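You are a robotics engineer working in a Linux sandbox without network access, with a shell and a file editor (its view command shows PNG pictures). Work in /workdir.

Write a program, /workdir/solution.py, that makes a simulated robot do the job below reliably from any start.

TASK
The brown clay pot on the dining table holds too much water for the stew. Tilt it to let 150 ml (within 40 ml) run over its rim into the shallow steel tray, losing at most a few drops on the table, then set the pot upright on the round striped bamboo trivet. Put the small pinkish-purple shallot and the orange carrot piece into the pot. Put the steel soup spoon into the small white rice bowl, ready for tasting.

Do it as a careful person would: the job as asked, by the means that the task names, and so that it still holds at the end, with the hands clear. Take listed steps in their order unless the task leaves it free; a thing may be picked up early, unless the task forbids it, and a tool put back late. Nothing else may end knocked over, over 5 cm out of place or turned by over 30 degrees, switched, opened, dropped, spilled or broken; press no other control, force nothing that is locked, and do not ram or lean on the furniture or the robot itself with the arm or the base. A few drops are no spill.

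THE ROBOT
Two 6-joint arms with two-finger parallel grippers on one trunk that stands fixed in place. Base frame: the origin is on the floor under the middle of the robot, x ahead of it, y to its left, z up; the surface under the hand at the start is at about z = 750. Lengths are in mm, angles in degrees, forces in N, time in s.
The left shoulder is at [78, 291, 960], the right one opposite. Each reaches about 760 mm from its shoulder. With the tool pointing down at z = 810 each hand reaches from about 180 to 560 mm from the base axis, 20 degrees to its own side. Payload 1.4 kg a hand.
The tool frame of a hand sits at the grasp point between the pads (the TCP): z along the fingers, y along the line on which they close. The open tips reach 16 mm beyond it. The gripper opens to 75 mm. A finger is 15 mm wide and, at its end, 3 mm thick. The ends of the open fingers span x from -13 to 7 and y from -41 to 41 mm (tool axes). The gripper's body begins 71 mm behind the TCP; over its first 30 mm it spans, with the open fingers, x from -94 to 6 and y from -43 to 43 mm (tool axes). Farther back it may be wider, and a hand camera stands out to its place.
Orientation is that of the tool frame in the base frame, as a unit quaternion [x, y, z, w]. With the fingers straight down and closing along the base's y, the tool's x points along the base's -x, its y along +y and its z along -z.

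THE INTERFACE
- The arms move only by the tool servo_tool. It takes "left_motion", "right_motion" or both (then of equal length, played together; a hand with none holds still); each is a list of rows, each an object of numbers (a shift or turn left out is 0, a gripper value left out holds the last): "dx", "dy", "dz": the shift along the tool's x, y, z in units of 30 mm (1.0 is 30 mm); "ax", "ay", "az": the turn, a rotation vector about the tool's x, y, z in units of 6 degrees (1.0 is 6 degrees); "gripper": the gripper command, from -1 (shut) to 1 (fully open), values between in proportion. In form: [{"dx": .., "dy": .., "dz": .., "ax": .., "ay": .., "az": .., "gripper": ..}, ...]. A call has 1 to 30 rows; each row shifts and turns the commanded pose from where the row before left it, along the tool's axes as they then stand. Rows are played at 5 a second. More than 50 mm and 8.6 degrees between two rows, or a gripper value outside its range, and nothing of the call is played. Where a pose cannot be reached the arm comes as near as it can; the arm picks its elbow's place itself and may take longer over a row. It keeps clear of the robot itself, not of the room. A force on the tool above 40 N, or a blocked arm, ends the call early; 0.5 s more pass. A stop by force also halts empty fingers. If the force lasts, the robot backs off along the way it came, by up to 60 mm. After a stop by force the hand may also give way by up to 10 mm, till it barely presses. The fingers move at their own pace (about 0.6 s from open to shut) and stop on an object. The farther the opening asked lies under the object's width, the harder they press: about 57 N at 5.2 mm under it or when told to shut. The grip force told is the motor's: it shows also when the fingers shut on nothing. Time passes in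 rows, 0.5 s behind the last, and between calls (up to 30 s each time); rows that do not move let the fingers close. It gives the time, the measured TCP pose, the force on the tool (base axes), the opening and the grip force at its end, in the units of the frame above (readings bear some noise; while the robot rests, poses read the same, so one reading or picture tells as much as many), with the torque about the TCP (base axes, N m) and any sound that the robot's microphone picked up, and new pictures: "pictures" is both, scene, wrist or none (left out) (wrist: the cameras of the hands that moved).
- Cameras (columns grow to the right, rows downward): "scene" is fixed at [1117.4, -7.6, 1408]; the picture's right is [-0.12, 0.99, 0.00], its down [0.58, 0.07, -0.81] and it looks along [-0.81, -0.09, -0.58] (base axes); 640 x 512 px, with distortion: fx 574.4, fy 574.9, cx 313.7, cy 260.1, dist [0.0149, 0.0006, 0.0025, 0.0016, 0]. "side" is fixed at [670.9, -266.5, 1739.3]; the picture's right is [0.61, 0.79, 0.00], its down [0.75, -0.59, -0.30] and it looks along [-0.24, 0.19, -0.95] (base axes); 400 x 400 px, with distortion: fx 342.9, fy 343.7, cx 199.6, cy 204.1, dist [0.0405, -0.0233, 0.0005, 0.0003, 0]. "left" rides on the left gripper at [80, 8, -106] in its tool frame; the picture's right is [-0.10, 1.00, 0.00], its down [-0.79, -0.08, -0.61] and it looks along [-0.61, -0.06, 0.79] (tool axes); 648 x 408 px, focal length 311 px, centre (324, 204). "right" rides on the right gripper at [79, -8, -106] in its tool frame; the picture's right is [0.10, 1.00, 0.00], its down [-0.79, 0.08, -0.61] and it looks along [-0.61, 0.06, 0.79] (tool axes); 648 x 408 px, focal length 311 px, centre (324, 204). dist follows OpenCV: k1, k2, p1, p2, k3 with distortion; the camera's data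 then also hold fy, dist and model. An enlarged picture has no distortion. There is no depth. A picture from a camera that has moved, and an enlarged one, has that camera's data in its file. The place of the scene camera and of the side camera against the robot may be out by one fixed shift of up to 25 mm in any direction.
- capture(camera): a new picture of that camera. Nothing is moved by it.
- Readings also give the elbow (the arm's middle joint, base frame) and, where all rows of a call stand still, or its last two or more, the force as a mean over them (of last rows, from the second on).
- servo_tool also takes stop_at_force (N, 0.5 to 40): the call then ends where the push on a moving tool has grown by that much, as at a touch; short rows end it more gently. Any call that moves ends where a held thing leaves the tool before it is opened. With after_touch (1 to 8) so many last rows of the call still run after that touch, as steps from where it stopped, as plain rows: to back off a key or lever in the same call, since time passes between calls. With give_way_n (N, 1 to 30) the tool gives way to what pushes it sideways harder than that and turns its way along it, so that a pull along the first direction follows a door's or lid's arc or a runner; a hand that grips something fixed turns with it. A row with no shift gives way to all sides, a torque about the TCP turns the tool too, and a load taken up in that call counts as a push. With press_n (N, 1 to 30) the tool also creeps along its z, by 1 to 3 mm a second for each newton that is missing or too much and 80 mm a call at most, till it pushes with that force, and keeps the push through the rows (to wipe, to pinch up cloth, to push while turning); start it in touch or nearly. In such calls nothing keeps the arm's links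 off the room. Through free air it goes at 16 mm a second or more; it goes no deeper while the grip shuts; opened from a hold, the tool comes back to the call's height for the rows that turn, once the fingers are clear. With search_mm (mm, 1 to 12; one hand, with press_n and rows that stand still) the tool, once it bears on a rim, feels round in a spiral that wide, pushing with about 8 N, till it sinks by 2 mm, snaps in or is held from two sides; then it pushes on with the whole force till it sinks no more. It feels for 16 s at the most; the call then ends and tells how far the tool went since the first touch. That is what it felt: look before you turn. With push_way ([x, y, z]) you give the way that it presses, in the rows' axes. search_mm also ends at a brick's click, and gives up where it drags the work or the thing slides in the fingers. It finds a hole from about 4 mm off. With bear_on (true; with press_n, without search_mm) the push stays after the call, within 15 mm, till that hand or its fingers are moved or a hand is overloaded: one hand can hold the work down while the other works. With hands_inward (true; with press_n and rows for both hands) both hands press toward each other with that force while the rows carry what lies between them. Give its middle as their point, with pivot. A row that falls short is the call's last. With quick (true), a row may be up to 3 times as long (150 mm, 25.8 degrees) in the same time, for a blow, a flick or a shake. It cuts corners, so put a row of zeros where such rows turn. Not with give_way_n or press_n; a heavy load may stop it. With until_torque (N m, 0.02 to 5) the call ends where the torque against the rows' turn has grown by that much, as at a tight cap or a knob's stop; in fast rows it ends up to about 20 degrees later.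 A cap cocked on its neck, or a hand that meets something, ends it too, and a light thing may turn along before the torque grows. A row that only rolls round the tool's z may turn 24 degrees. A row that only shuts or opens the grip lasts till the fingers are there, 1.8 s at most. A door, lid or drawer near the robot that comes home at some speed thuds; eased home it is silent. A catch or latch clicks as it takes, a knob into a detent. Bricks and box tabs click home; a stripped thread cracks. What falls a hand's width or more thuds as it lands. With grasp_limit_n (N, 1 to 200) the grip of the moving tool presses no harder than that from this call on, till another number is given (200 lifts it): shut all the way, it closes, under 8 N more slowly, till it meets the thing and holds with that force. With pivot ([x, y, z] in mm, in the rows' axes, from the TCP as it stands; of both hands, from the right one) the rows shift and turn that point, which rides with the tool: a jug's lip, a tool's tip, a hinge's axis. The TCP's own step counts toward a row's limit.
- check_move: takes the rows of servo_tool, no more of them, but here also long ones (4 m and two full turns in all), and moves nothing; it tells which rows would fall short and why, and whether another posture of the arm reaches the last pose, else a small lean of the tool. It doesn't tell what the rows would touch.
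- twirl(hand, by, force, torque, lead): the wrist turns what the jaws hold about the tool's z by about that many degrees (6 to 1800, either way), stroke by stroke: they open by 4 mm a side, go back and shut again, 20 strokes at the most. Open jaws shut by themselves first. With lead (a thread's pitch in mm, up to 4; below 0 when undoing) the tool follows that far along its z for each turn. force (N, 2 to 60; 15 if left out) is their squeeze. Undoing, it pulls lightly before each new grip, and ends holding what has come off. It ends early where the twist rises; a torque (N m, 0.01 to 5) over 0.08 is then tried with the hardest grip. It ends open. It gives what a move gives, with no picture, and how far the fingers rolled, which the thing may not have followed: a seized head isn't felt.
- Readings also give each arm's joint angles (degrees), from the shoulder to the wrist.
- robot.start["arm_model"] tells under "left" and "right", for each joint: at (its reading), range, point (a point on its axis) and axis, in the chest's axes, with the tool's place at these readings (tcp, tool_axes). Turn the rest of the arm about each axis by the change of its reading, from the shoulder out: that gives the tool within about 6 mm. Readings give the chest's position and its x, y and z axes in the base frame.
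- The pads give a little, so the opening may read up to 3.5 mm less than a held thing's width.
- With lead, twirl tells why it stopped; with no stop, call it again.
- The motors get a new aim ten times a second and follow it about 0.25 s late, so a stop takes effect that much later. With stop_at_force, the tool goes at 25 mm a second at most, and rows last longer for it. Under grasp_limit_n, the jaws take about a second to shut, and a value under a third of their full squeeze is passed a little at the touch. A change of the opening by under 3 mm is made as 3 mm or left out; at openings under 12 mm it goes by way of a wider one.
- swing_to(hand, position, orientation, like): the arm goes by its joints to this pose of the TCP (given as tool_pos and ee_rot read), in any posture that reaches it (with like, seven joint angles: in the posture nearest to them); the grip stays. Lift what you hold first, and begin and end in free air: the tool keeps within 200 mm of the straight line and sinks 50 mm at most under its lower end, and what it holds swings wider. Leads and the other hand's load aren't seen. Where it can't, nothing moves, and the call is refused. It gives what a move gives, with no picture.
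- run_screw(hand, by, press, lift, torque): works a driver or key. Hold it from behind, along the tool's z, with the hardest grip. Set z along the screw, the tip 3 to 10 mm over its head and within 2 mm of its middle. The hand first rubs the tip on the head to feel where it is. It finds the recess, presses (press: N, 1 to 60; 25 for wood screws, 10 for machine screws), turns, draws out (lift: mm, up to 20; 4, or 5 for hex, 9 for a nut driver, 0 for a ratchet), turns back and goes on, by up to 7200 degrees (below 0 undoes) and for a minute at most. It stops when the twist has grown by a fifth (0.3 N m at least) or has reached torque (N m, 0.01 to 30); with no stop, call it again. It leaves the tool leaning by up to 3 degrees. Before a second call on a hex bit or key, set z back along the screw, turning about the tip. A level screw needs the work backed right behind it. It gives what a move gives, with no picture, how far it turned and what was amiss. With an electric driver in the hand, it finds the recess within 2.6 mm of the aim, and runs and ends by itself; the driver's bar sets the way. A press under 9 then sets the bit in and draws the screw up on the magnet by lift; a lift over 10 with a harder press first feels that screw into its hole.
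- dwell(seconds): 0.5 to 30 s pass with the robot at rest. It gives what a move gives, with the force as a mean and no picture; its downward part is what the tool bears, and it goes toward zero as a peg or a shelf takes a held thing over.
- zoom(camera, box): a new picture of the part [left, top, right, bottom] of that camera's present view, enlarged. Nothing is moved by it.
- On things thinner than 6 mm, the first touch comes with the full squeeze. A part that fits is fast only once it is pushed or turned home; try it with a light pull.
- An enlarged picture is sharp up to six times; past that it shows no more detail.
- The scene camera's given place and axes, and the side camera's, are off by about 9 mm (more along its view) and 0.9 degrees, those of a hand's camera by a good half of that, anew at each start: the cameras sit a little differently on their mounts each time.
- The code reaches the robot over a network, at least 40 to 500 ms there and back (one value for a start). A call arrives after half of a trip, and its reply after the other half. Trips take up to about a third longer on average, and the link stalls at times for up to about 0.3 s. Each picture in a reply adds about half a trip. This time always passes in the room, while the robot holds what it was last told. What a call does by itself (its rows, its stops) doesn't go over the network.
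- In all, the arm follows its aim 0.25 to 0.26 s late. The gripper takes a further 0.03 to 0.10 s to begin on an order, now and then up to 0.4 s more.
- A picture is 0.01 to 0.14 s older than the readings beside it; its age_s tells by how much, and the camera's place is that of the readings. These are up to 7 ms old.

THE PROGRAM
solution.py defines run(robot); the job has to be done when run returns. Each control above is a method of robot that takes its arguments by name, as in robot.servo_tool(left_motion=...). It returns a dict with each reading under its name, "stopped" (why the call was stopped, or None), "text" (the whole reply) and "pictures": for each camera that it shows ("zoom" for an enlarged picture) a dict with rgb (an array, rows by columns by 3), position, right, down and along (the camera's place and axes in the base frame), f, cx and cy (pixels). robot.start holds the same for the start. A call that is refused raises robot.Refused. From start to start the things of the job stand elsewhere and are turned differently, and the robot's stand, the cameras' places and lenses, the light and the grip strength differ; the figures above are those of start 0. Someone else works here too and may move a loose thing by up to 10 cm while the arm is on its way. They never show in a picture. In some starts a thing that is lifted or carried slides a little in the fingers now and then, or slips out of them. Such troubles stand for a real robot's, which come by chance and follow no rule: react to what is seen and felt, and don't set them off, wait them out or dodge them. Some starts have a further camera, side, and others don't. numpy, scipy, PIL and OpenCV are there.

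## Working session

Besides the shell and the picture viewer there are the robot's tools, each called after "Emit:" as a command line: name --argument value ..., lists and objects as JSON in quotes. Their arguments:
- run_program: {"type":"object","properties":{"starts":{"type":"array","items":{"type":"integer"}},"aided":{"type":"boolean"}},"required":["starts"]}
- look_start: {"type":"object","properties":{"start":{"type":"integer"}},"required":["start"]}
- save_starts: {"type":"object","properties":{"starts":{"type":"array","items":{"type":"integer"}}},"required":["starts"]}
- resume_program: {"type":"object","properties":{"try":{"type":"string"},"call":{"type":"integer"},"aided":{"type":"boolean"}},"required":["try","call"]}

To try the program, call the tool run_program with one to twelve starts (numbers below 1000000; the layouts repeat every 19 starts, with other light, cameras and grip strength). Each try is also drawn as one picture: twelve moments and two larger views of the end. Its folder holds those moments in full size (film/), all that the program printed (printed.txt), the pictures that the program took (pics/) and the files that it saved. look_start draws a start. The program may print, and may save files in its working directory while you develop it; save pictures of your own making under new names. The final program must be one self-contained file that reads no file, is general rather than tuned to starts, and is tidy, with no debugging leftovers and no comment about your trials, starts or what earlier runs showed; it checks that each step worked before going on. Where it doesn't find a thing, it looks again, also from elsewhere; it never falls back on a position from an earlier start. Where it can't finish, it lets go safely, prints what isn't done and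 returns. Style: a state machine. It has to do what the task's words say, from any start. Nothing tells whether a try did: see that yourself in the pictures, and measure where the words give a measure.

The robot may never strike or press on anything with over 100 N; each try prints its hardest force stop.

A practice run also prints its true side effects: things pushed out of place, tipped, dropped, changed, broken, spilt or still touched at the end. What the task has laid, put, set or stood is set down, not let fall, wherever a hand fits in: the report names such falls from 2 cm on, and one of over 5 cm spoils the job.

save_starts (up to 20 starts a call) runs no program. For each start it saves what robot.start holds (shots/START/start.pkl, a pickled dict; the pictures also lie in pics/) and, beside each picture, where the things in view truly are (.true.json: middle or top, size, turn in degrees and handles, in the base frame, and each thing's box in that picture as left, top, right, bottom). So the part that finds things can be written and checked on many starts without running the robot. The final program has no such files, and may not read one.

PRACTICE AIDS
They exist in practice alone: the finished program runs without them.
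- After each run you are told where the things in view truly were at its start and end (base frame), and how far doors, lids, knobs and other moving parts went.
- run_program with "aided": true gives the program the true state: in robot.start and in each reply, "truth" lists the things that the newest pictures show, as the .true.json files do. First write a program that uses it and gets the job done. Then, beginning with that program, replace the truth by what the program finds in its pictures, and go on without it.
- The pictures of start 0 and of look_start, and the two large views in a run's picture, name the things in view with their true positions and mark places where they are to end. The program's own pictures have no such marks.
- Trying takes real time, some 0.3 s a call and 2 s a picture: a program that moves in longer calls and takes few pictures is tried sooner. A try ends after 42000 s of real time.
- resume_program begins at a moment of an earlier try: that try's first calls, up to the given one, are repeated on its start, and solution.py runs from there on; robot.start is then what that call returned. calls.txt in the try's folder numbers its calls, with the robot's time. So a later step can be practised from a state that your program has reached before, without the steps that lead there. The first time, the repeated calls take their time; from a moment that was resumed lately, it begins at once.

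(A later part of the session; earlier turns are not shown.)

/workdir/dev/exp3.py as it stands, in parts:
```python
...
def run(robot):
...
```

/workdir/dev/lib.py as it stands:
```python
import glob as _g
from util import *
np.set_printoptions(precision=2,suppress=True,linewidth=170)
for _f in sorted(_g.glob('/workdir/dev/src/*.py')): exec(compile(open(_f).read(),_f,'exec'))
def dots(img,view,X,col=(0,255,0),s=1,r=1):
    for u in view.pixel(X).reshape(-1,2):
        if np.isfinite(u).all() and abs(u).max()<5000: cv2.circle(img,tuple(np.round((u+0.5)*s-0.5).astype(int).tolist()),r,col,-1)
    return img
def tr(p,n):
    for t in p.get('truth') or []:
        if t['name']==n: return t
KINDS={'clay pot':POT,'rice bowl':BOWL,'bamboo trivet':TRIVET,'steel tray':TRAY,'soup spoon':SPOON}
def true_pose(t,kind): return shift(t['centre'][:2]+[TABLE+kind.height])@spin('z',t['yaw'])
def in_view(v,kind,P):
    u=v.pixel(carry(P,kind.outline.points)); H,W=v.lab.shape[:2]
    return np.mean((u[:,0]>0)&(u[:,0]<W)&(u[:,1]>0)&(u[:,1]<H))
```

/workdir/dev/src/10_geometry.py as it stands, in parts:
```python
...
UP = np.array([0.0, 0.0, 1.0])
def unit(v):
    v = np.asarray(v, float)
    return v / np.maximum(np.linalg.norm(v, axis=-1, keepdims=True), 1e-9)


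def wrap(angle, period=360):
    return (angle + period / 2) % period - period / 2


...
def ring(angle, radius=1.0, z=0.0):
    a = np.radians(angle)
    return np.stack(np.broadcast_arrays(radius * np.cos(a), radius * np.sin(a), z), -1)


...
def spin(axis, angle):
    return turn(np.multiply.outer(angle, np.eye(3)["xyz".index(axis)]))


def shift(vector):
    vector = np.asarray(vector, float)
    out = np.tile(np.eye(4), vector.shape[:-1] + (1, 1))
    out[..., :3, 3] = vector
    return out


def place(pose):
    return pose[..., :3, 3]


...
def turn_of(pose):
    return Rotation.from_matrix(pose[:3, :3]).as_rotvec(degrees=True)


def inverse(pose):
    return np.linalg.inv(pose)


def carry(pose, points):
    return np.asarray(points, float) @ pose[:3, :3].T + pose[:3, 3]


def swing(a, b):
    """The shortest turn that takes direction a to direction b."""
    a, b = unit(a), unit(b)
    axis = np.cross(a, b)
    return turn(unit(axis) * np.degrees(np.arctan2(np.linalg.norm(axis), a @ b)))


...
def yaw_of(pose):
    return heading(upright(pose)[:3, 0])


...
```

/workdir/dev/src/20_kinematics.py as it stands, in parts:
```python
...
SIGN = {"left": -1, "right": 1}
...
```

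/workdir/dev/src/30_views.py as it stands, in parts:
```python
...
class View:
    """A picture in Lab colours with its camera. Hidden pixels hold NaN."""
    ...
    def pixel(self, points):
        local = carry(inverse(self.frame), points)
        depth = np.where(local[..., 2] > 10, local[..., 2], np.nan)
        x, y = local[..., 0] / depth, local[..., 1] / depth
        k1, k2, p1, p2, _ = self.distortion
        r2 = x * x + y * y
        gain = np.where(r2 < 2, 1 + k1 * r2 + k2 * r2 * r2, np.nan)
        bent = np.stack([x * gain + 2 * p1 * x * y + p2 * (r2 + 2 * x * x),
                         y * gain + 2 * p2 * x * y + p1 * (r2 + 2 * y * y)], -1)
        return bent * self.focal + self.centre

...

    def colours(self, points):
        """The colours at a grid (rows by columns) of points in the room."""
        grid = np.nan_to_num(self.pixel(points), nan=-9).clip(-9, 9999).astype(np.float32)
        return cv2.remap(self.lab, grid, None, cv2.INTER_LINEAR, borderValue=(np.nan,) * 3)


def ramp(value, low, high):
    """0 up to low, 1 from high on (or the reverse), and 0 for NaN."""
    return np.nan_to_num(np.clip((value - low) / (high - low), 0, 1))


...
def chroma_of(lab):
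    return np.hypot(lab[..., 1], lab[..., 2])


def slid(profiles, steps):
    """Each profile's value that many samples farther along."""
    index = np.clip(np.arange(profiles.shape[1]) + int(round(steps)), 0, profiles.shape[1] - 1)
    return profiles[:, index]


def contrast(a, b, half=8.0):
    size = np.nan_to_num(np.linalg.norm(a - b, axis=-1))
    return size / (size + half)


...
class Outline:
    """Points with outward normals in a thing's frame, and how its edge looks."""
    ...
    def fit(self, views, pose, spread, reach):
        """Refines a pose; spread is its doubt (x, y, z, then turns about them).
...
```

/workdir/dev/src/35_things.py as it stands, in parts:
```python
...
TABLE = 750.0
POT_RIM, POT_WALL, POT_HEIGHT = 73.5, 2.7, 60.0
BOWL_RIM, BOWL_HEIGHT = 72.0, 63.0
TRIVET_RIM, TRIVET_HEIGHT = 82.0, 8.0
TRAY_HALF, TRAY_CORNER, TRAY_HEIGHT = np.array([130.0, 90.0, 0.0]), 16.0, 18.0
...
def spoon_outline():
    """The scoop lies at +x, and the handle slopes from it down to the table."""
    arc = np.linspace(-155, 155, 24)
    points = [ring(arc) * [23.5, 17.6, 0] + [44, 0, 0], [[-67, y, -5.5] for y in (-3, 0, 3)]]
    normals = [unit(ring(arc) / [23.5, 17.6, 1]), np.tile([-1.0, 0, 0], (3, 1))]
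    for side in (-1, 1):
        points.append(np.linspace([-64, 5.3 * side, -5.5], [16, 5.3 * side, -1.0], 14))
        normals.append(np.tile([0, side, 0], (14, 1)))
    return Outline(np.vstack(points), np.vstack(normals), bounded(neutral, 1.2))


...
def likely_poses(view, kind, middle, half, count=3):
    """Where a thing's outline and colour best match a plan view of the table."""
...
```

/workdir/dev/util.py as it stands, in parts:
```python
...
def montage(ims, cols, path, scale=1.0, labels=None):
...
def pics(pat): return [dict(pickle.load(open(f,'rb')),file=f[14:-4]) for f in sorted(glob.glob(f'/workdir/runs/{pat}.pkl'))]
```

View /workdir/view/a.png

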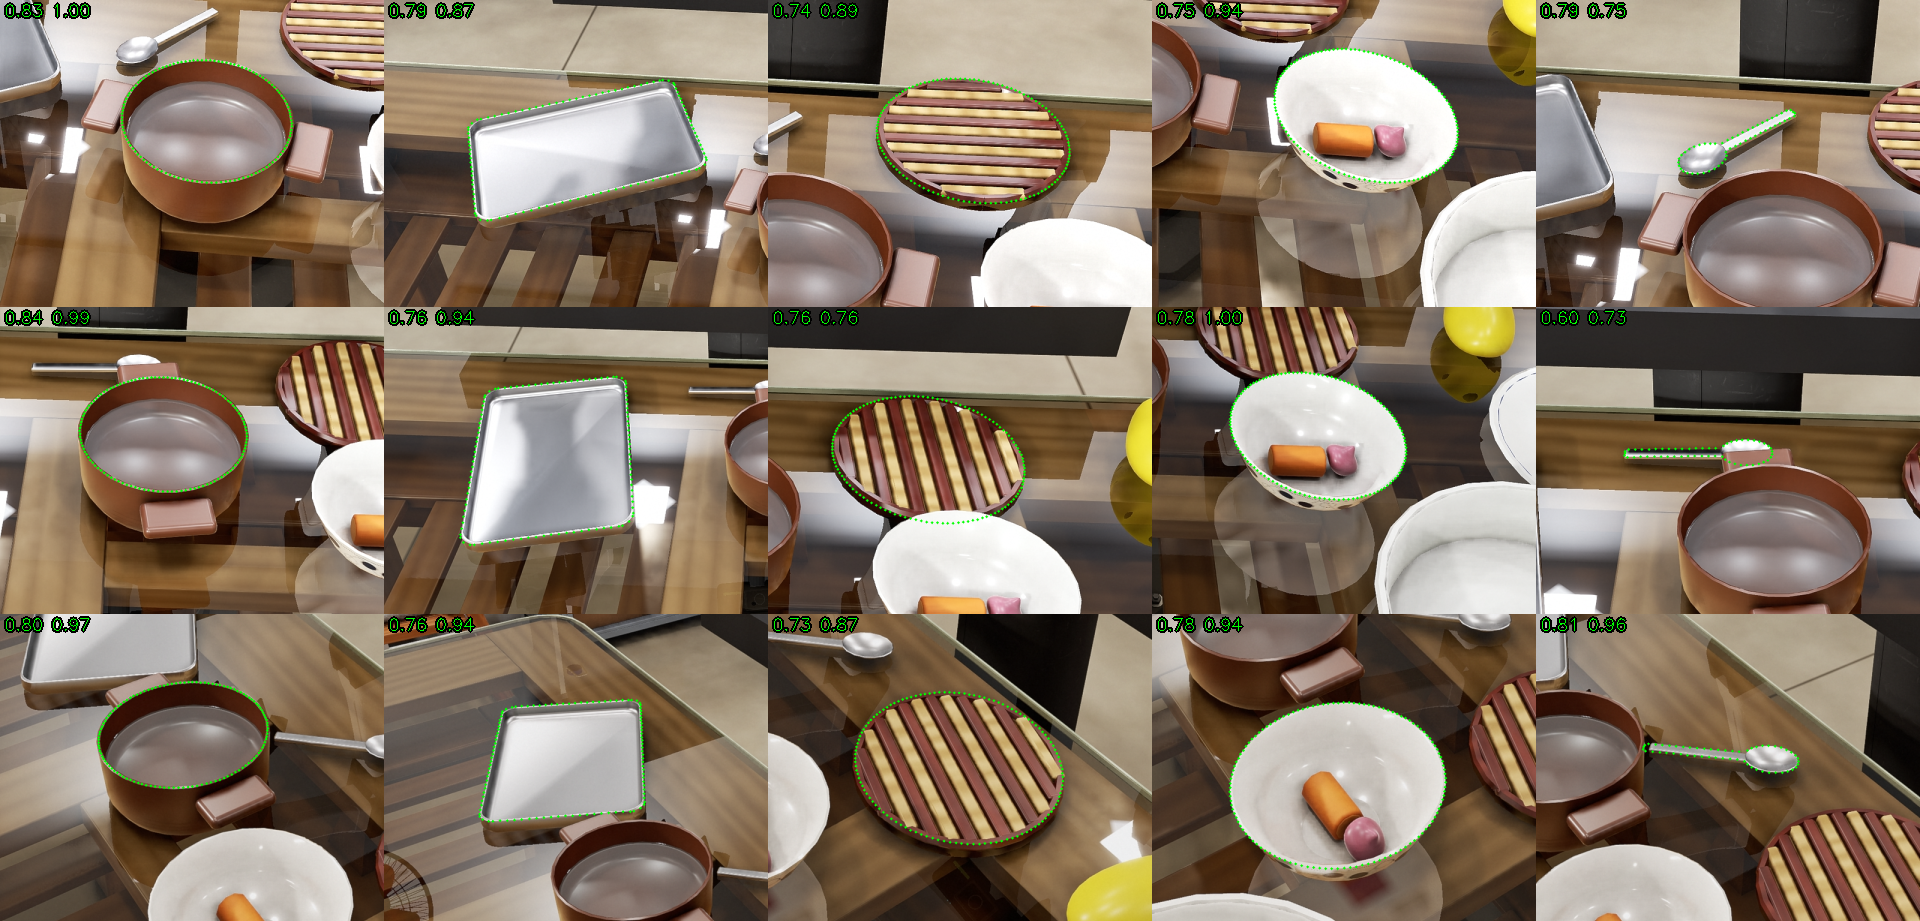

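```bash
cd /workdir/dev; sed -i 's/^POT_RIM, POT_WALL, POT_HEIGHT = 73.5/POT_RIM, POT_WALL, POT_HEIGHT = 73.2/; s/^TRIVET_RIM, TRIVET_HEIGHT = 82.0/TRIVET_RIM, TRIVET_HEIGHT = 83.0/' src/35_things.py
python3 - <<'EOF'
s=open('src/35_things.py').read()
s=s.replace("[23.5, 17.6, 0] + [44, 0, 0], [[-67, y","[23.7, 17.8, 0] + [44.3, 0, 0], [[-67.6, y").replace("[23.5, 17.6, 1]","[23.7, 17.8, 1]")
open('src/35_things.py','w').write(s)
s=open('src/30_views.py').read()
s=s.replace('''    def colours(self, points):''','''    def hide(self, points):
        """Blanks what lies behind a convex body with these corners."""
        corners = self.pixel(points)
        corners = np.rint(corners[np.isfinite(corners).all(-1)]).astype(np.int32)
        if len(corners) > 2:
            cv2.fillConvexPoly(self.lab, cv2.convexHull(corners), (np.nan,) * 3)

    def colours(self, points):''').replace("np.where(r2 < 2, 1","np.where(r2 < 4, 1")
open('src/30_views.py','w').write(s)
EOF
cat > src/33_hand.py <<'EOF'


# ----------------------------------------------------------------------------
# The hand's own shape, in the tool frame. A finger's y counts from its pad.
# ----------------------------------------------------------------------------

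FINGER_TIP = 16.0
FINGER_FRONT = np.array([[5.5, 2.9, 15.0], [5.5, 7.8, -12.6], [5.5, 24.2, -51.7]])
FINGER_BACK = np.array([[-7.0, 0.0, 14.5], [-47.6, 2.4, -30.3]])
FINGER_END = np.array([[4.5, 0.8, 15.7], [4.5, 2.2, 15.7]])
FINGER_HULL = np.array([[6, -0.5, 17], [6, 4, 17], [-8, -0.5, 16], [-8, 4, 16], [6, -0.5, -66], [6, 26, -50],
                        [6, 26, -66], [-49, 0, -29], [-75, 0, -66], [-75, 26, -66]])
PALM_HULL = np.array(list(itertools.product((-94, 8), (-52, 52), (-60, -80))))


def on_both_fingers(points, width):
    outer = np.asarray(points, float) + [0, width / 2, 0]
    return outer, outer * [1, -1, 1]


def finger_edge(profiles, step):
    inside, outside = slid(profiles, -0.5 / step), slid(profiles, 0.5 / step)
    body = slid(profiles, -1.2 / step)
    dark = ramp(chroma_of(body), 12, 6) * ramp(body[..., 0], 50, 35)
    return contrast(inside, outside) * dark * ramp(outside[..., 0] - inside[..., 0], -8, 0)


def finger_outline(width):
    points, normals, along = [], [], []
    for (a, b), outward, count in ((FINGER_FRONT[:2], (0, 1, 0), 10), (FINGER_FRONT[1:], (0, 1, 0), 14),
                                   (FINGER_BACK, (0, -1, 0), 16), (FINGER_END, (0.6, 0, 0.8), 4)):
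        way = np.tile(unit(b - a), (count, 1))
        points += on_both_fingers(a + np.linspace(0.1, 0.9, count)[:, None] * (b - a), width)
        normals += on_both_fingers(unit(outward - way * (way[0] @ outward)), 0)
        along += on_both_fingers(way, 0)
    return Outline(np.vstack(points), np.vstack(normals), finger_edge, np.vstack(along))


def mount_error(picture, hand, width):
    """How the camera sits off its given place, from where it sees the open fingers."""
    view = View(picture)
    view.frame = inverse(hand) @ view.frame
    fingers, support = finger_outline(width).fit([view], np.eye(4), [4, 4, 4, 0.4, 0.4, 0.4], 10)
    return inverse(fingers) if support > 0.6 else np.eye(4)


def hand_view(picture, read, hand, mount, width):
    """A hand camera's picture, placed by the hand's true pose, with the fingers blanked."""
    view = View(picture)
    view.frame = hand @ mount @ inverse(read) @ view.frame
    for body in (*on_both_fingers(FINGER_HULL, width), PALM_HULL):
        view.hide(carry(hand, body))
    return view
EOF
cat > t10.py <<'EOF'
from lib import *
NAME={'pot':'clay pot','tray':'steel tray','trivet':'bamboo trivet','bowl':'rice bowl','spoon':'soup spoon'}
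ims=[];lab=[];M={};out=[]
for p in pics('005*/p0*t_*'):
    side,what=p['tag'].split('_'); run=p['file'].split('/')[0]; H=p['poses'][side]
    if what=='start': M[run,side]=mount_error(p,H,p['width'][side])
    if what not in NAME: continue
    n=NAME[what]; k=KINDS[n]; P=true_pose(tr(p,n),k); v=hand_view(p,H,H,M[run,side],p['width'][side])
    C=likely_poses(v,k,place(P),(130,130),3); best=None
    for Q,sc in C:
        t=4 if what!='spoon' else 0.5
        Q,sup=k.outline.fit([v],Q,[15,15,15,t,t,4 if k.period else 0],16)
        if best is None or sup*sc>best[1]*best[2]: best=Q,sup,sc
    Q,sup,sc=best
    C=shift(place(H))@swing(Q[:3,2],UP)@shift(-place(H))
    d=place(P)-place(C@Q); q=p['q'][side]; az=spin('z',-SIGN[side]*q[0])
    print(run[9:].rjust(2),side[0],what[:4].ljust(4),f'{sc:.2f} {sup:.2f} vis {in_view(v,k,Q):.2f}','tilt',np.round(carry(az,turn_of(C))[:2],1),'d',np.round(carry(az,d),1),'q',q.round().astype(int),f'yaw {wrap(yaw_of(P)-yaw_of(Q),k.period):.1f}' if k.period else '')
    im=p['rgb'].copy(); im[np.isnan(v.lab[...,0])]//=2; im[np.isnan(v.lab[...,0]),2]+=60
    ims.append(dots(im,v,carry(Q,k.outline.points),r=2)); lab.append(f"{run[9:]} {sc:.2f} {sup:.2f}")
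montage(ims[:30],6,'../view/a.png',0.5,lab)
EOF
python3 t10.py
```

```text
 0 r tray 0.59 0.63 vis 0.71 tilt [1.4 2.9] d [-2.6  1.1 -2. ] q [ -6  17  98  60  79 -63] yaw -1.6
 0 r spoo 0.59 0.71 vis 0.71 tilt [1.2 1.2] d [ -7.2 -12.3  -3.1] q [ 38  27  95  59 104 110] yaw -2.5
 0 r pot  0.38 0.53 vis 0.71 tilt [0.4 3.7] d [-9.1 -8.5 -5.5] q [ 36  62  37  75  81 -48] 
 0 r pot  0.40 0.57 vis 0.88 tilt [1.2 3.5] d [-1.9 -6.4 -6.1] q [ 26  50  63  49 100  32] 
 0 r triv 0.60 0.67 vis 1.00 tilt [0.2 4.3] d [ -4.8 -12.3  -4.1] q [ 52  57  43  72  74 -32] 
 0 l triv 0.57 0.62 vis 1.00 tilt [-2.3  1.3] d [1.8 5.9 2.6] q [ 27   4 122  51  89 -14] 
 0 l spoo 0.82 1.00 vis 1.00 tilt [0.2 1.8] d [-2.3  1.5 -2.8] q [ 51  53  51  77  82 -79] yaw 0.4
 0 l pot  0.45 0.55 vis 0.73 tilt [-1.4 -0.2] d [-1.7  2.4 -2.6] q [ 38  58  44  77 118  90] 
 0 l bowl 0.55 0.63 vis 0.82 tilt [-1.3  0.3] d [-3.4  0.4 -1.3] q [ 13  53  57  56  80 -60] 
 0 l bowl 0.51 0.63 vis 0.77 tilt [-1.7 -0.2] d [ 0.5  4.  -0.7] q [ 14  67  29  77 107  60] 
 1 r tray 0.47 0.46 vis 0.75 tilt [2.9 2.5] d [-3.2 -8.6 -2.6] q [ 14  40  77  46  91 -18] yaw -2.4
 1 r spoo 0.70 0.80 vis 0.85 tilt [-0.1  0.5] d [ -5.7 -11.9  -9.9] q [50 43 68 71 91 80] yaw -3.5
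 1 r pot  0.33 0.54 vis 0.65 tilt [2.4 3.6] d [-6.8 -8.9 -5.6] q [ 46  54  50  48  82 -14] 
 1 r pot  0.33 0.49 vis 0.68 tilt [3.  2.5] d [-1.  -8.3 -6.3] q [ 37  54  53  49 105  24] 
 1 r triv 0.59 0.65 vis 1.00 tilt [2.4 2.9] d [ -2.1 -13.8  -6.3] q [61 54 52 47 93  6] 
 1 l triv 0.62 0.62 vis 1.00 tilt [ 1.3 -1.8] d [1.5 0.8 1.4] q [-14  -6 128  60  81 -68] 
 1 l spoo 0.74 0.87 vis 0.91 tilt [ 0.7 -0. ] d [ 7.9 -3.7 -0.3] q [ 47  17 114  38  87 -33] yaw -0.3
 1 l pot  0.54 0.80 vis 0.94 tilt [-0.1 -2. ] d [-0.1 -3.6  2.8] q [20 29 96 43 89 75] 
 1 l bowl 0.43 0.55 vis 0.72 tilt [-0.  -1.4] d [-0.6 -1.7  4. ] q [ 2 30 98 23 94 10] 
 1 l bowl 0.52 0.67 vis 0.67 tilt [ 0.9 -1.9] d [ 0.4 -1.2  2. ] q [  0  39  72  59  74 -62] 
11 r tray 0.49 0.40 vis 0.99 tilt [-3.2  0.7] d [-79.3  11.1  -1.4] q [-12  11 113  37  69 -30] yaw -5.1
11 r spoo 0.79 0.82 vis 1.00 tilt [0.9 1.4] d [-17.  -17.2 -15.1] q [ 50  42  73  54  86 -28] yaw -4.8
11 r pot  0.49 0.53 vis 0.84 tilt [ 0.8 -1.2] d [-24.2 -17.8  -7.1] q [ 32  49  59  54  70 -50] 
11 r pot  0.57 0.78 vis 0.93 tilt [1.2 7.2] d [-18.2 -16.4  -9.7] q [ 37  60  38  62  86 -23] 
11 r triv 0.65 0.54 vis 0.93 tilt [0.9 5.8] d [ -5.5 -19.3  12.3] q [ 57  66  31  57  85 -31] 
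11 l triv 0.69 0.51 vis 1.00 tilt [-1.8  1.9] d [6.5 6.  5.2] q [  5  -8 126  49  78 -14] 
11 l spoo 0.67 0.82 vis 0.82 tilt [-0.6  1.2] d [ 6.8  4.5 -2.3] q [ 36  25  99  45  66 -67] yaw -2.5
11 l pot  0.44 0.51 vis 0.62 tilt [5.2 0.3] d [  4.3 -13.   -5. ] q [ 35  55  47  64  75 -60] 
11 l bowl 0.57 0.68 vis 0.76 tilt [ 0.6 -0.2] d [ 0.8 -0.2 -1.5] q [  8  54  52  57  72 -25] 
11 l bowl 0.59 0.67 vis 0.78 tilt [0.3 0.1] d [-0.   2.3 -0.8] q [10 54 53 54 85  8] 
14 r tray 0.58 0.64 vis 0.84 tilt [-0.1  4.3] d [-1.2 -8.5 -4.6] q [ 17   8 123  39  98  67] yaw -2.0
14 r spoo 0.70 0.78 vis 0.87 tilt [-0.4  1.2] d [-16.3 -16.5 -11.2] q [ 51  12 118  34  73 -23] yaw -1.9
14 r pot  0.59 0.86 vis 1.00 tilt [-1.3  5.1] d [-10.8 -17.2  -3.2] q [ 56  51  55  71  88 -22] 
14 r pot  0.64 0.84 vis 1.00 tilt [-1.5  4.8] d [-15.6 -13.8 -10. ] q [  50   66   29   78   80 -102] 
14 r triv 0.49 0.43 vis 1.00 tilt [-1.7  5. ] d [-12.6 -16.3 -10. ] q [ 62  54  52  52  79 -56] 
14 l triv 0.61 0.62 vis 1.00 tilt [-1.6 -0.3] d [-4.9  0.4 -1.3] q [ 18  -8 134  55  98 111] 
14 l spoo 0.71 0.84 vis 0.84 tilt [0.1 0.1] d [-4.2  5.1 -8.2] q [ 58  24  99  47  80 -17] yaw -0.9
14 l pot  0.47 0.63 vis 0.77 tilt [-0.9  1.9] d [-0.3  1.3  0.6] q [ 43  17 111  43  81 -67] 
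14 l bowl 0.59 0.68 vis 0.84 tilt [-0.7  0.4] d [ 0.5 -0.3  0.5] q [  4  42  75  61  73 -28] 
14 l bowl 0.62 0.72 vis 0.88 tilt [-0.7  0.6] d [ 1.1  1.2 -1.5] q [ 11  40  75  66  83 -64] 
 2 r tray 0.51 0.61 vis 0.62 tilt [-3.   2.4] d [-1.6 -1.5 -3.5] q [ 16   7 114  35 107  27] yaw -0.1
 2 r spoo 0.77 0.89 vis 1.00 tilt [-0.9  1. ] d [ -7.8 -15.6  -6.4] q [ 52  61  36  77  88 -34] yaw 3.0
 2 r pot  0.41 0.59 vis 0.82 tilt [-3.1  3.3] d [-3.2 -2.2 -4.5] q [ 32  56  46  60 101  30] 
 2 r pot  0.49 0.57 vis 1.00 tilt [ 0.7 -5.8] d [-9.1 -1.2 -6.5] q [28 51 62 48 88 36] 
 2 r triv 0.54 0.51 vis 1.00 tilt [1.7 4.7] d [-15.5 -17.1   9.8] q [60 56 50 43 90 -8] 
 2 l triv 0.72 0.82 vis 1.00 tilt [-2.7 -0.5] d [-2.9  5.6  1.1] q [  9   6 113  56  96  90] 
 2 l spoo 0.71 0.84 vis 0.84 tilt [-0.1  0.5] d [-3.4 -2.  -1.7] q [34 28 90 53 87 -1] yaw 2.4
 2 l pot  0.45 0.69 vis 0.78 tilt [-1.8  0.9] d [-4.9  1.7 -4.4] q [ 39  57  49  52 101  18] 
 2 l bowl 0.65 0.72 vis 0.80 tilt [-1.6  0.9] d [-1.7  0.5 -0.9] q [  5  47  62  49  81 -16] 
 2 l bowl 0.62 0.71 vis 0.86 tilt [-1.8  0.9] d [-1.4  1.9 -0.8] q [  6  43  74  38  83 -16] 
 5 r tray 0.63 0.74 vis 0.93 tilt [ 1.9 -1.5] d [ 2.7 -2.4  0.8] q [ -6   6 114  52  80 -26] yaw -0.9
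 5 r spoo 0.42 0.64 vis 0.67 tilt [-0.1  0.2] d [3.5 3.5 6.3] q [ 40   0 132  46  68 -75] yaw -1.3
 5 r pot  0.51 0.72 vis 0.91 tilt [ 1.6 -1.6] d [ 0.9  4.8 -0.1] q [31 40 76 49 98 15] 
 5 r pot  0.64 0.87 vis 1.00 tilt [ 0.6 -1.3] d [2.2 3.9 0.8] q [29 49 60 72 94 40] 
 5 r triv 0.54 0.62 vis 1.00 tilt [ 0.2 -0.9] d [ 4.5  6.  -1.7] q [ 61  59  41  72  86 -43] 
 5 l triv 0.68 0.71 vis 1.00 tilt [ 0.5 -2.8] d [-4.1  1.9 -1.2] q [ 30  -2 122  69  97  92] 
 5 l spoo 0.82 1.00 vis 1.00 tilt [0.6 2. ] d [ 3.   4.3 -6.6] q [ 65  48  59  68  74 -40] yaw 1.9
 5 l pot  0.53 0.68 vis 0.78 tilt [ 0.4 -0.2] d [ 2.5 -0.9 -0.9] q [29 30 92 38 89 34] 
 5 l bowl 0.54 0.67 vis 0.75 tilt [ 0.1 -1.2] d [ 0.5 -1.9  0.2] q [15 32 84 52 99 39] 
 5 l bowl 0.58 0.68 vis 0.82 tilt [ 0.7 -0.5] d [-1.  -0.6 -0.1] q [ 13  42  69  64  82 -12] 
 7 r tray 0.59 0.66 vis 0.77 tilt [ 0.3 -0.2] d [-1.2 -3.8 -0.6] q [ 10  43  64  57 106  38] yaw -3.1
 7 r spoo 0.64 0.76 vis 0.82 tilt [ 0.1 -0.2] d [-1.3 -2.8 -1. ] q [ 16  18 108  41  90  19] yaw -2.3
 7 r pot  0.48 0.62 vis 0.68 tilt [-1.2  1.7] d [-2.6 -4.  -2.4] q [ 29  44  65  58  65 -70] 
 7 r pot  0.46 0.65 vis 0.71 tilt [-1.6  1.5] d [-1.8 -1.5 -2.1] q [ 27  56  47  77  67 -98] 
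 7 r triv 0.56 0.51 vis 0.74 tilt [-6.8  1.2] d [-21.8  18.3   9.4] q [ 56  67  29  57  86 -11] 
 7 l triv 0.67 0.65 vis 1.00 tilt [0.8 2.1] d [-0.9  3.6 -0.7] q [ 18  21  99  62  86 -70] 
 7 l spoo 0.66 0.73 vis 0.89 tilt [-0.1  0.6] d [ -5.9   7.2 -18.9] q [ 59  56  52  42  88 -41] yaw -0.9
 7 l pot  0.41 0.64 vis 0.81 tilt [0.2 2.9] d [-2.8  7.7 -4.4] q [ 38  58  41  69  84 -52] 
 7 l bowl 0.57 0.72 vis 0.84 tilt [0.3 2.7] d [-1.9  0.6 -5. ] q [14 48 64 45 97 13] 
 7 l bowl 0.54 0.71 vis 0.81 tilt [0.6 2.6] d [-0.6  0.9 -5.5] q [ 10  46  68  45  69 -53] 
 8 r tray 0.65 0.77 vis 1.00 tilt [1.4 2.9] d [ 0.3 -3.2  0.3] q [  5  10 111  55  92   8] yaw -2.0
 8 r spoo 0.54 0.60 vis 0.73 tilt [-1.1  0.6] d [-7.3 -1.8 -0.1] q [ 17  -7 142  40  62 -78] yaw -1.6
 8 r pot  0.40 0.64 vis 0.80 tilt [1.1 2.9] d [-2.5 -7.4 -6.7] q [ 38  17 111  26  99  32] 
 8 r pot  0.41 0.56 vis 0.67 tilt [0.9 3.3] d [-8.3 -7.1 -7.7] q [49 37 81 39 84 24] 
 8 r triv 0.57 0.63 vis 1.00 tilt [0.4 3.5] d [-8.5 -9.2 -9.2] q [ 64  45  61  57  84 -17] 
 8 l triv 0.59 0.65 vis 1.00 tilt [3.  2.7] d [-0.5  1.4  2.1] q [ 17  -3 131  52  83 -44] 
 8 l spoo 0.69 0.78 vis 0.85 tilt [ 0.5 -0.2] d [-15.   17.   -9.8] q [ 68  56  50  54  82 -17] yaw -0.4
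 8 l pot  0.42 0.56 vis 0.68 tilt [2.7 3.3] d [-2.4  8.3 -9.9] q [ 50  19 108  28  84  -9] 
 8 l bowl 0.60 0.68 vis 0.79 tilt [1.7 2.3] d [-2.1  0.6 -3. ] q [  16   28   92   55   78 -110] 
 8 l bowl 0.54 0.67 vis 0.74 tilt [2.  1.9] d [-1.7 -0.4 -1.9] q [ 10  34  86  58  63 -97] 
```

View /workdir/view/a.png

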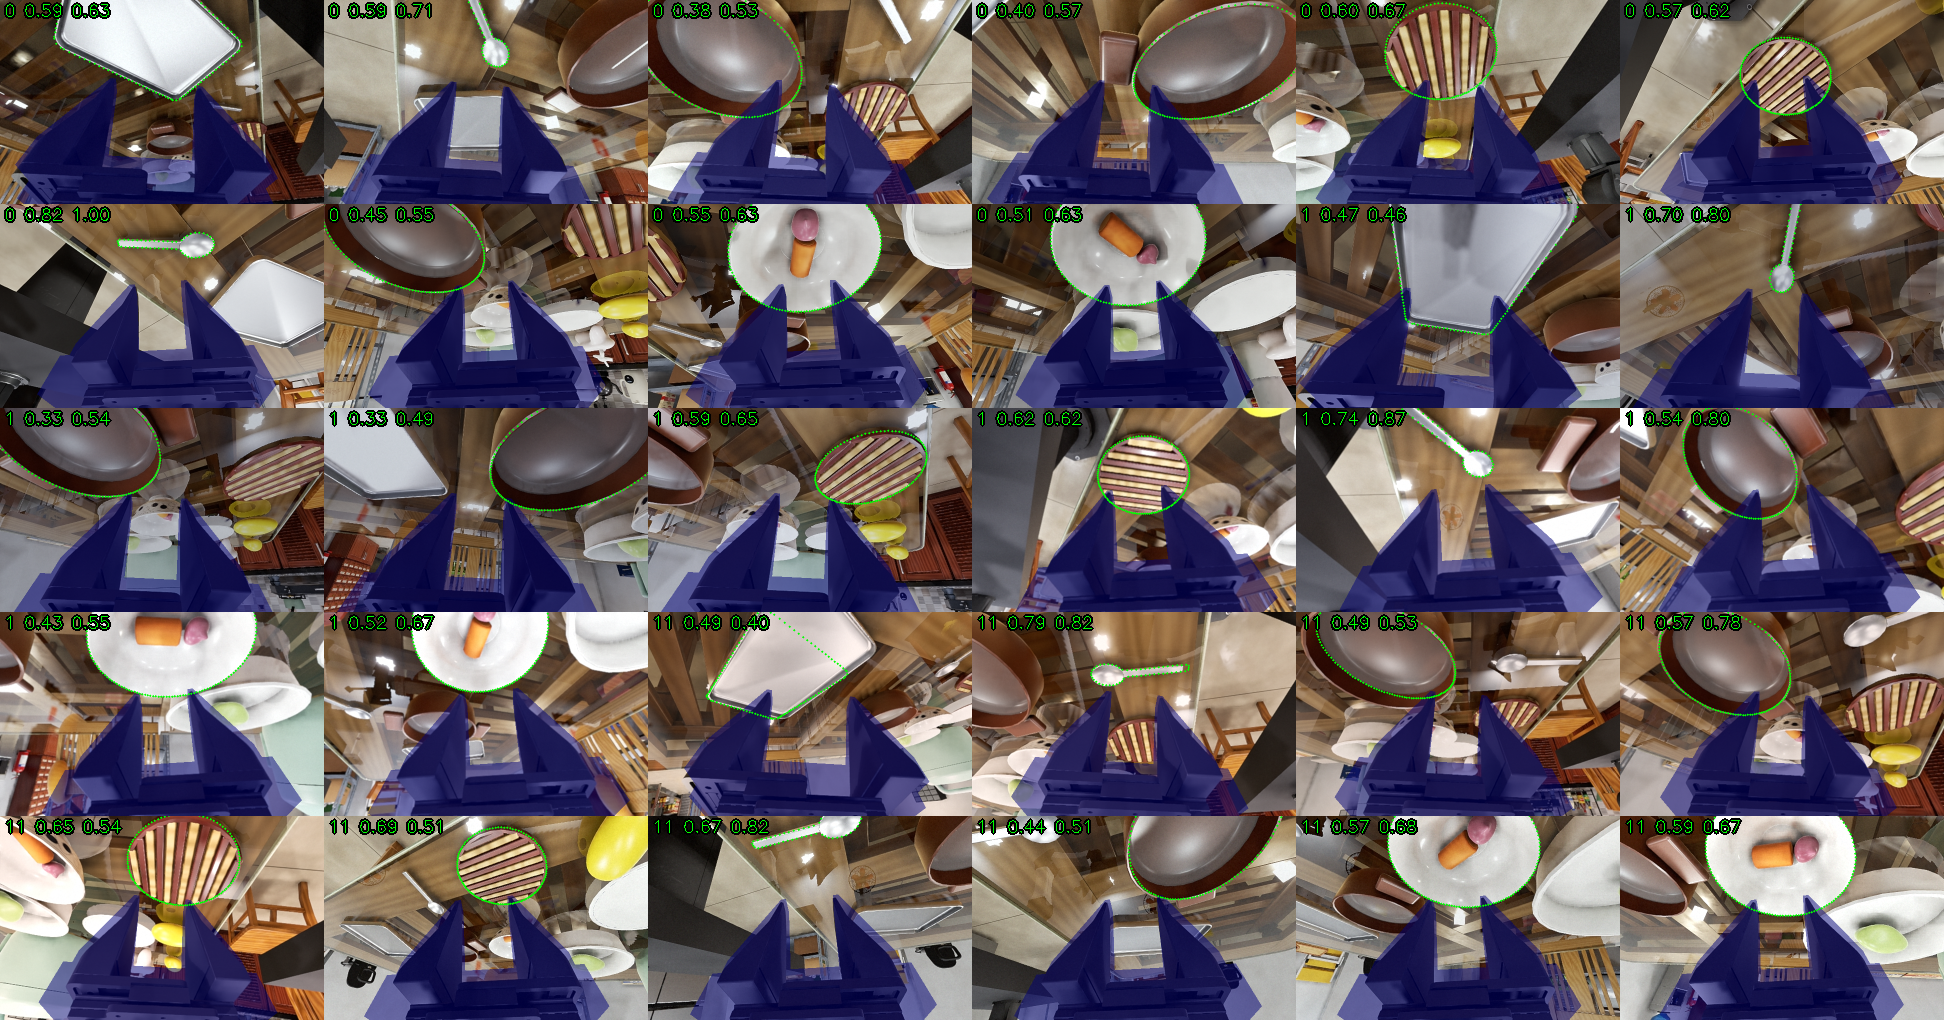

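```bash
cd /workdir/dev; cat > t11.py <<'EOF'
from lib import *
ims=[];lab=[];M={}
def unroll(v,Q):
    az=np.arange(0,360,1.0); z=np.arange(4,-62,-0.5)
    L=v.colours(carry(Q,ring(az[None],71.9,z[:,None])))
    rgb=(cv2.cvtColor(np.nan_to_num(L),cv2.COLOR_LAB2RGB)*255).astype(np.uint8)
    sat=np.nan_to_num(chroma_of(L)/(L[...,0]+16)); 
    return np.vstack([rgb,np.dstack([(sat*255).clip(0,255).astype(np.uint8)]*3)])
for p in pics('005*/p0*zscene_pot')[:5]+pics('005*/p0*t_start')+pics('005*/p0*t_pot')[2:12]:
    side,what=p['tag'].split('_'); run=p['file'].split('/')[0]
    if what=='start': M[run,side]=mount_error(p,p['poses'][side],p['width'][side]); continue
    P=true_pose(tr(p,'clay pot'),POT)
    v=View(p) if side=='zscene' else hand_view(p,p['poses'][side],p['poses'][side],M[run,side],p['width'][side])
    Q,sc=likely_poses(v,POT,place(P),(40,40),1)[0]
    Q,sup=POT.outline.fit([v],Q,[15,15,15,4,4,0],20)
    ims.append(unroll(v,Q)); lab.append(p['file'][9:])
R=pics('004*/p0*right*')
for p in R[4:16:2]+R[-1:]:
    H=p['poses']['right']; v=hand_view(p,H,H,M['005_start0','right'],8)
    Q=H@shift([-14,73,-12])@spin('y',180)
    Q,sup=POT.outline.fit([v],Q,[10,10,10,4,4,4],12)
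    print(p['file'],sup,place(inverse(H)@Q),(inverse(H)@Q)[:3,2].round(3))
    ims.append(unroll(v,Q)); lab.append(p['file'][9:])
montage(ims,5,'../view/a.png',1.05,lab)
EOF
python3 t11.py
```

```text
004_start0/p009_rightlift 0.4166666666666667 [ -9.27  72.43 -14.65] [ 0.02  0.01 -1.  ]
004_start0/p013_rightlift 0.44166666666666665 [-10.5   70.85 -11.61] [-0.03  0.09 -0.99]
004_start0/p016_rightt10 0.5 [-11.01  73.07  -7.47] [-0.04  0.07 -1.  ]
004_start0/p020_rightt21 0.4166666666666667 [-11.29  72.9   -7.55] [-0.03  0.08 -1.  ]
004_start0/p024_rightt27 0.5083333333333333 [-12.12  72.85  -7.22] [-0.03  0.08 -1.  ]
004_start0/p028_rightt33 0.48333333333333334 [-11.53  71.98  -8.63] [-0.04  0.08 -1.  ]
004_start0/p034_rightt0 0.5 [-10.86  72.62  -7.98] [-0.05  0.07 -1.  ]
```

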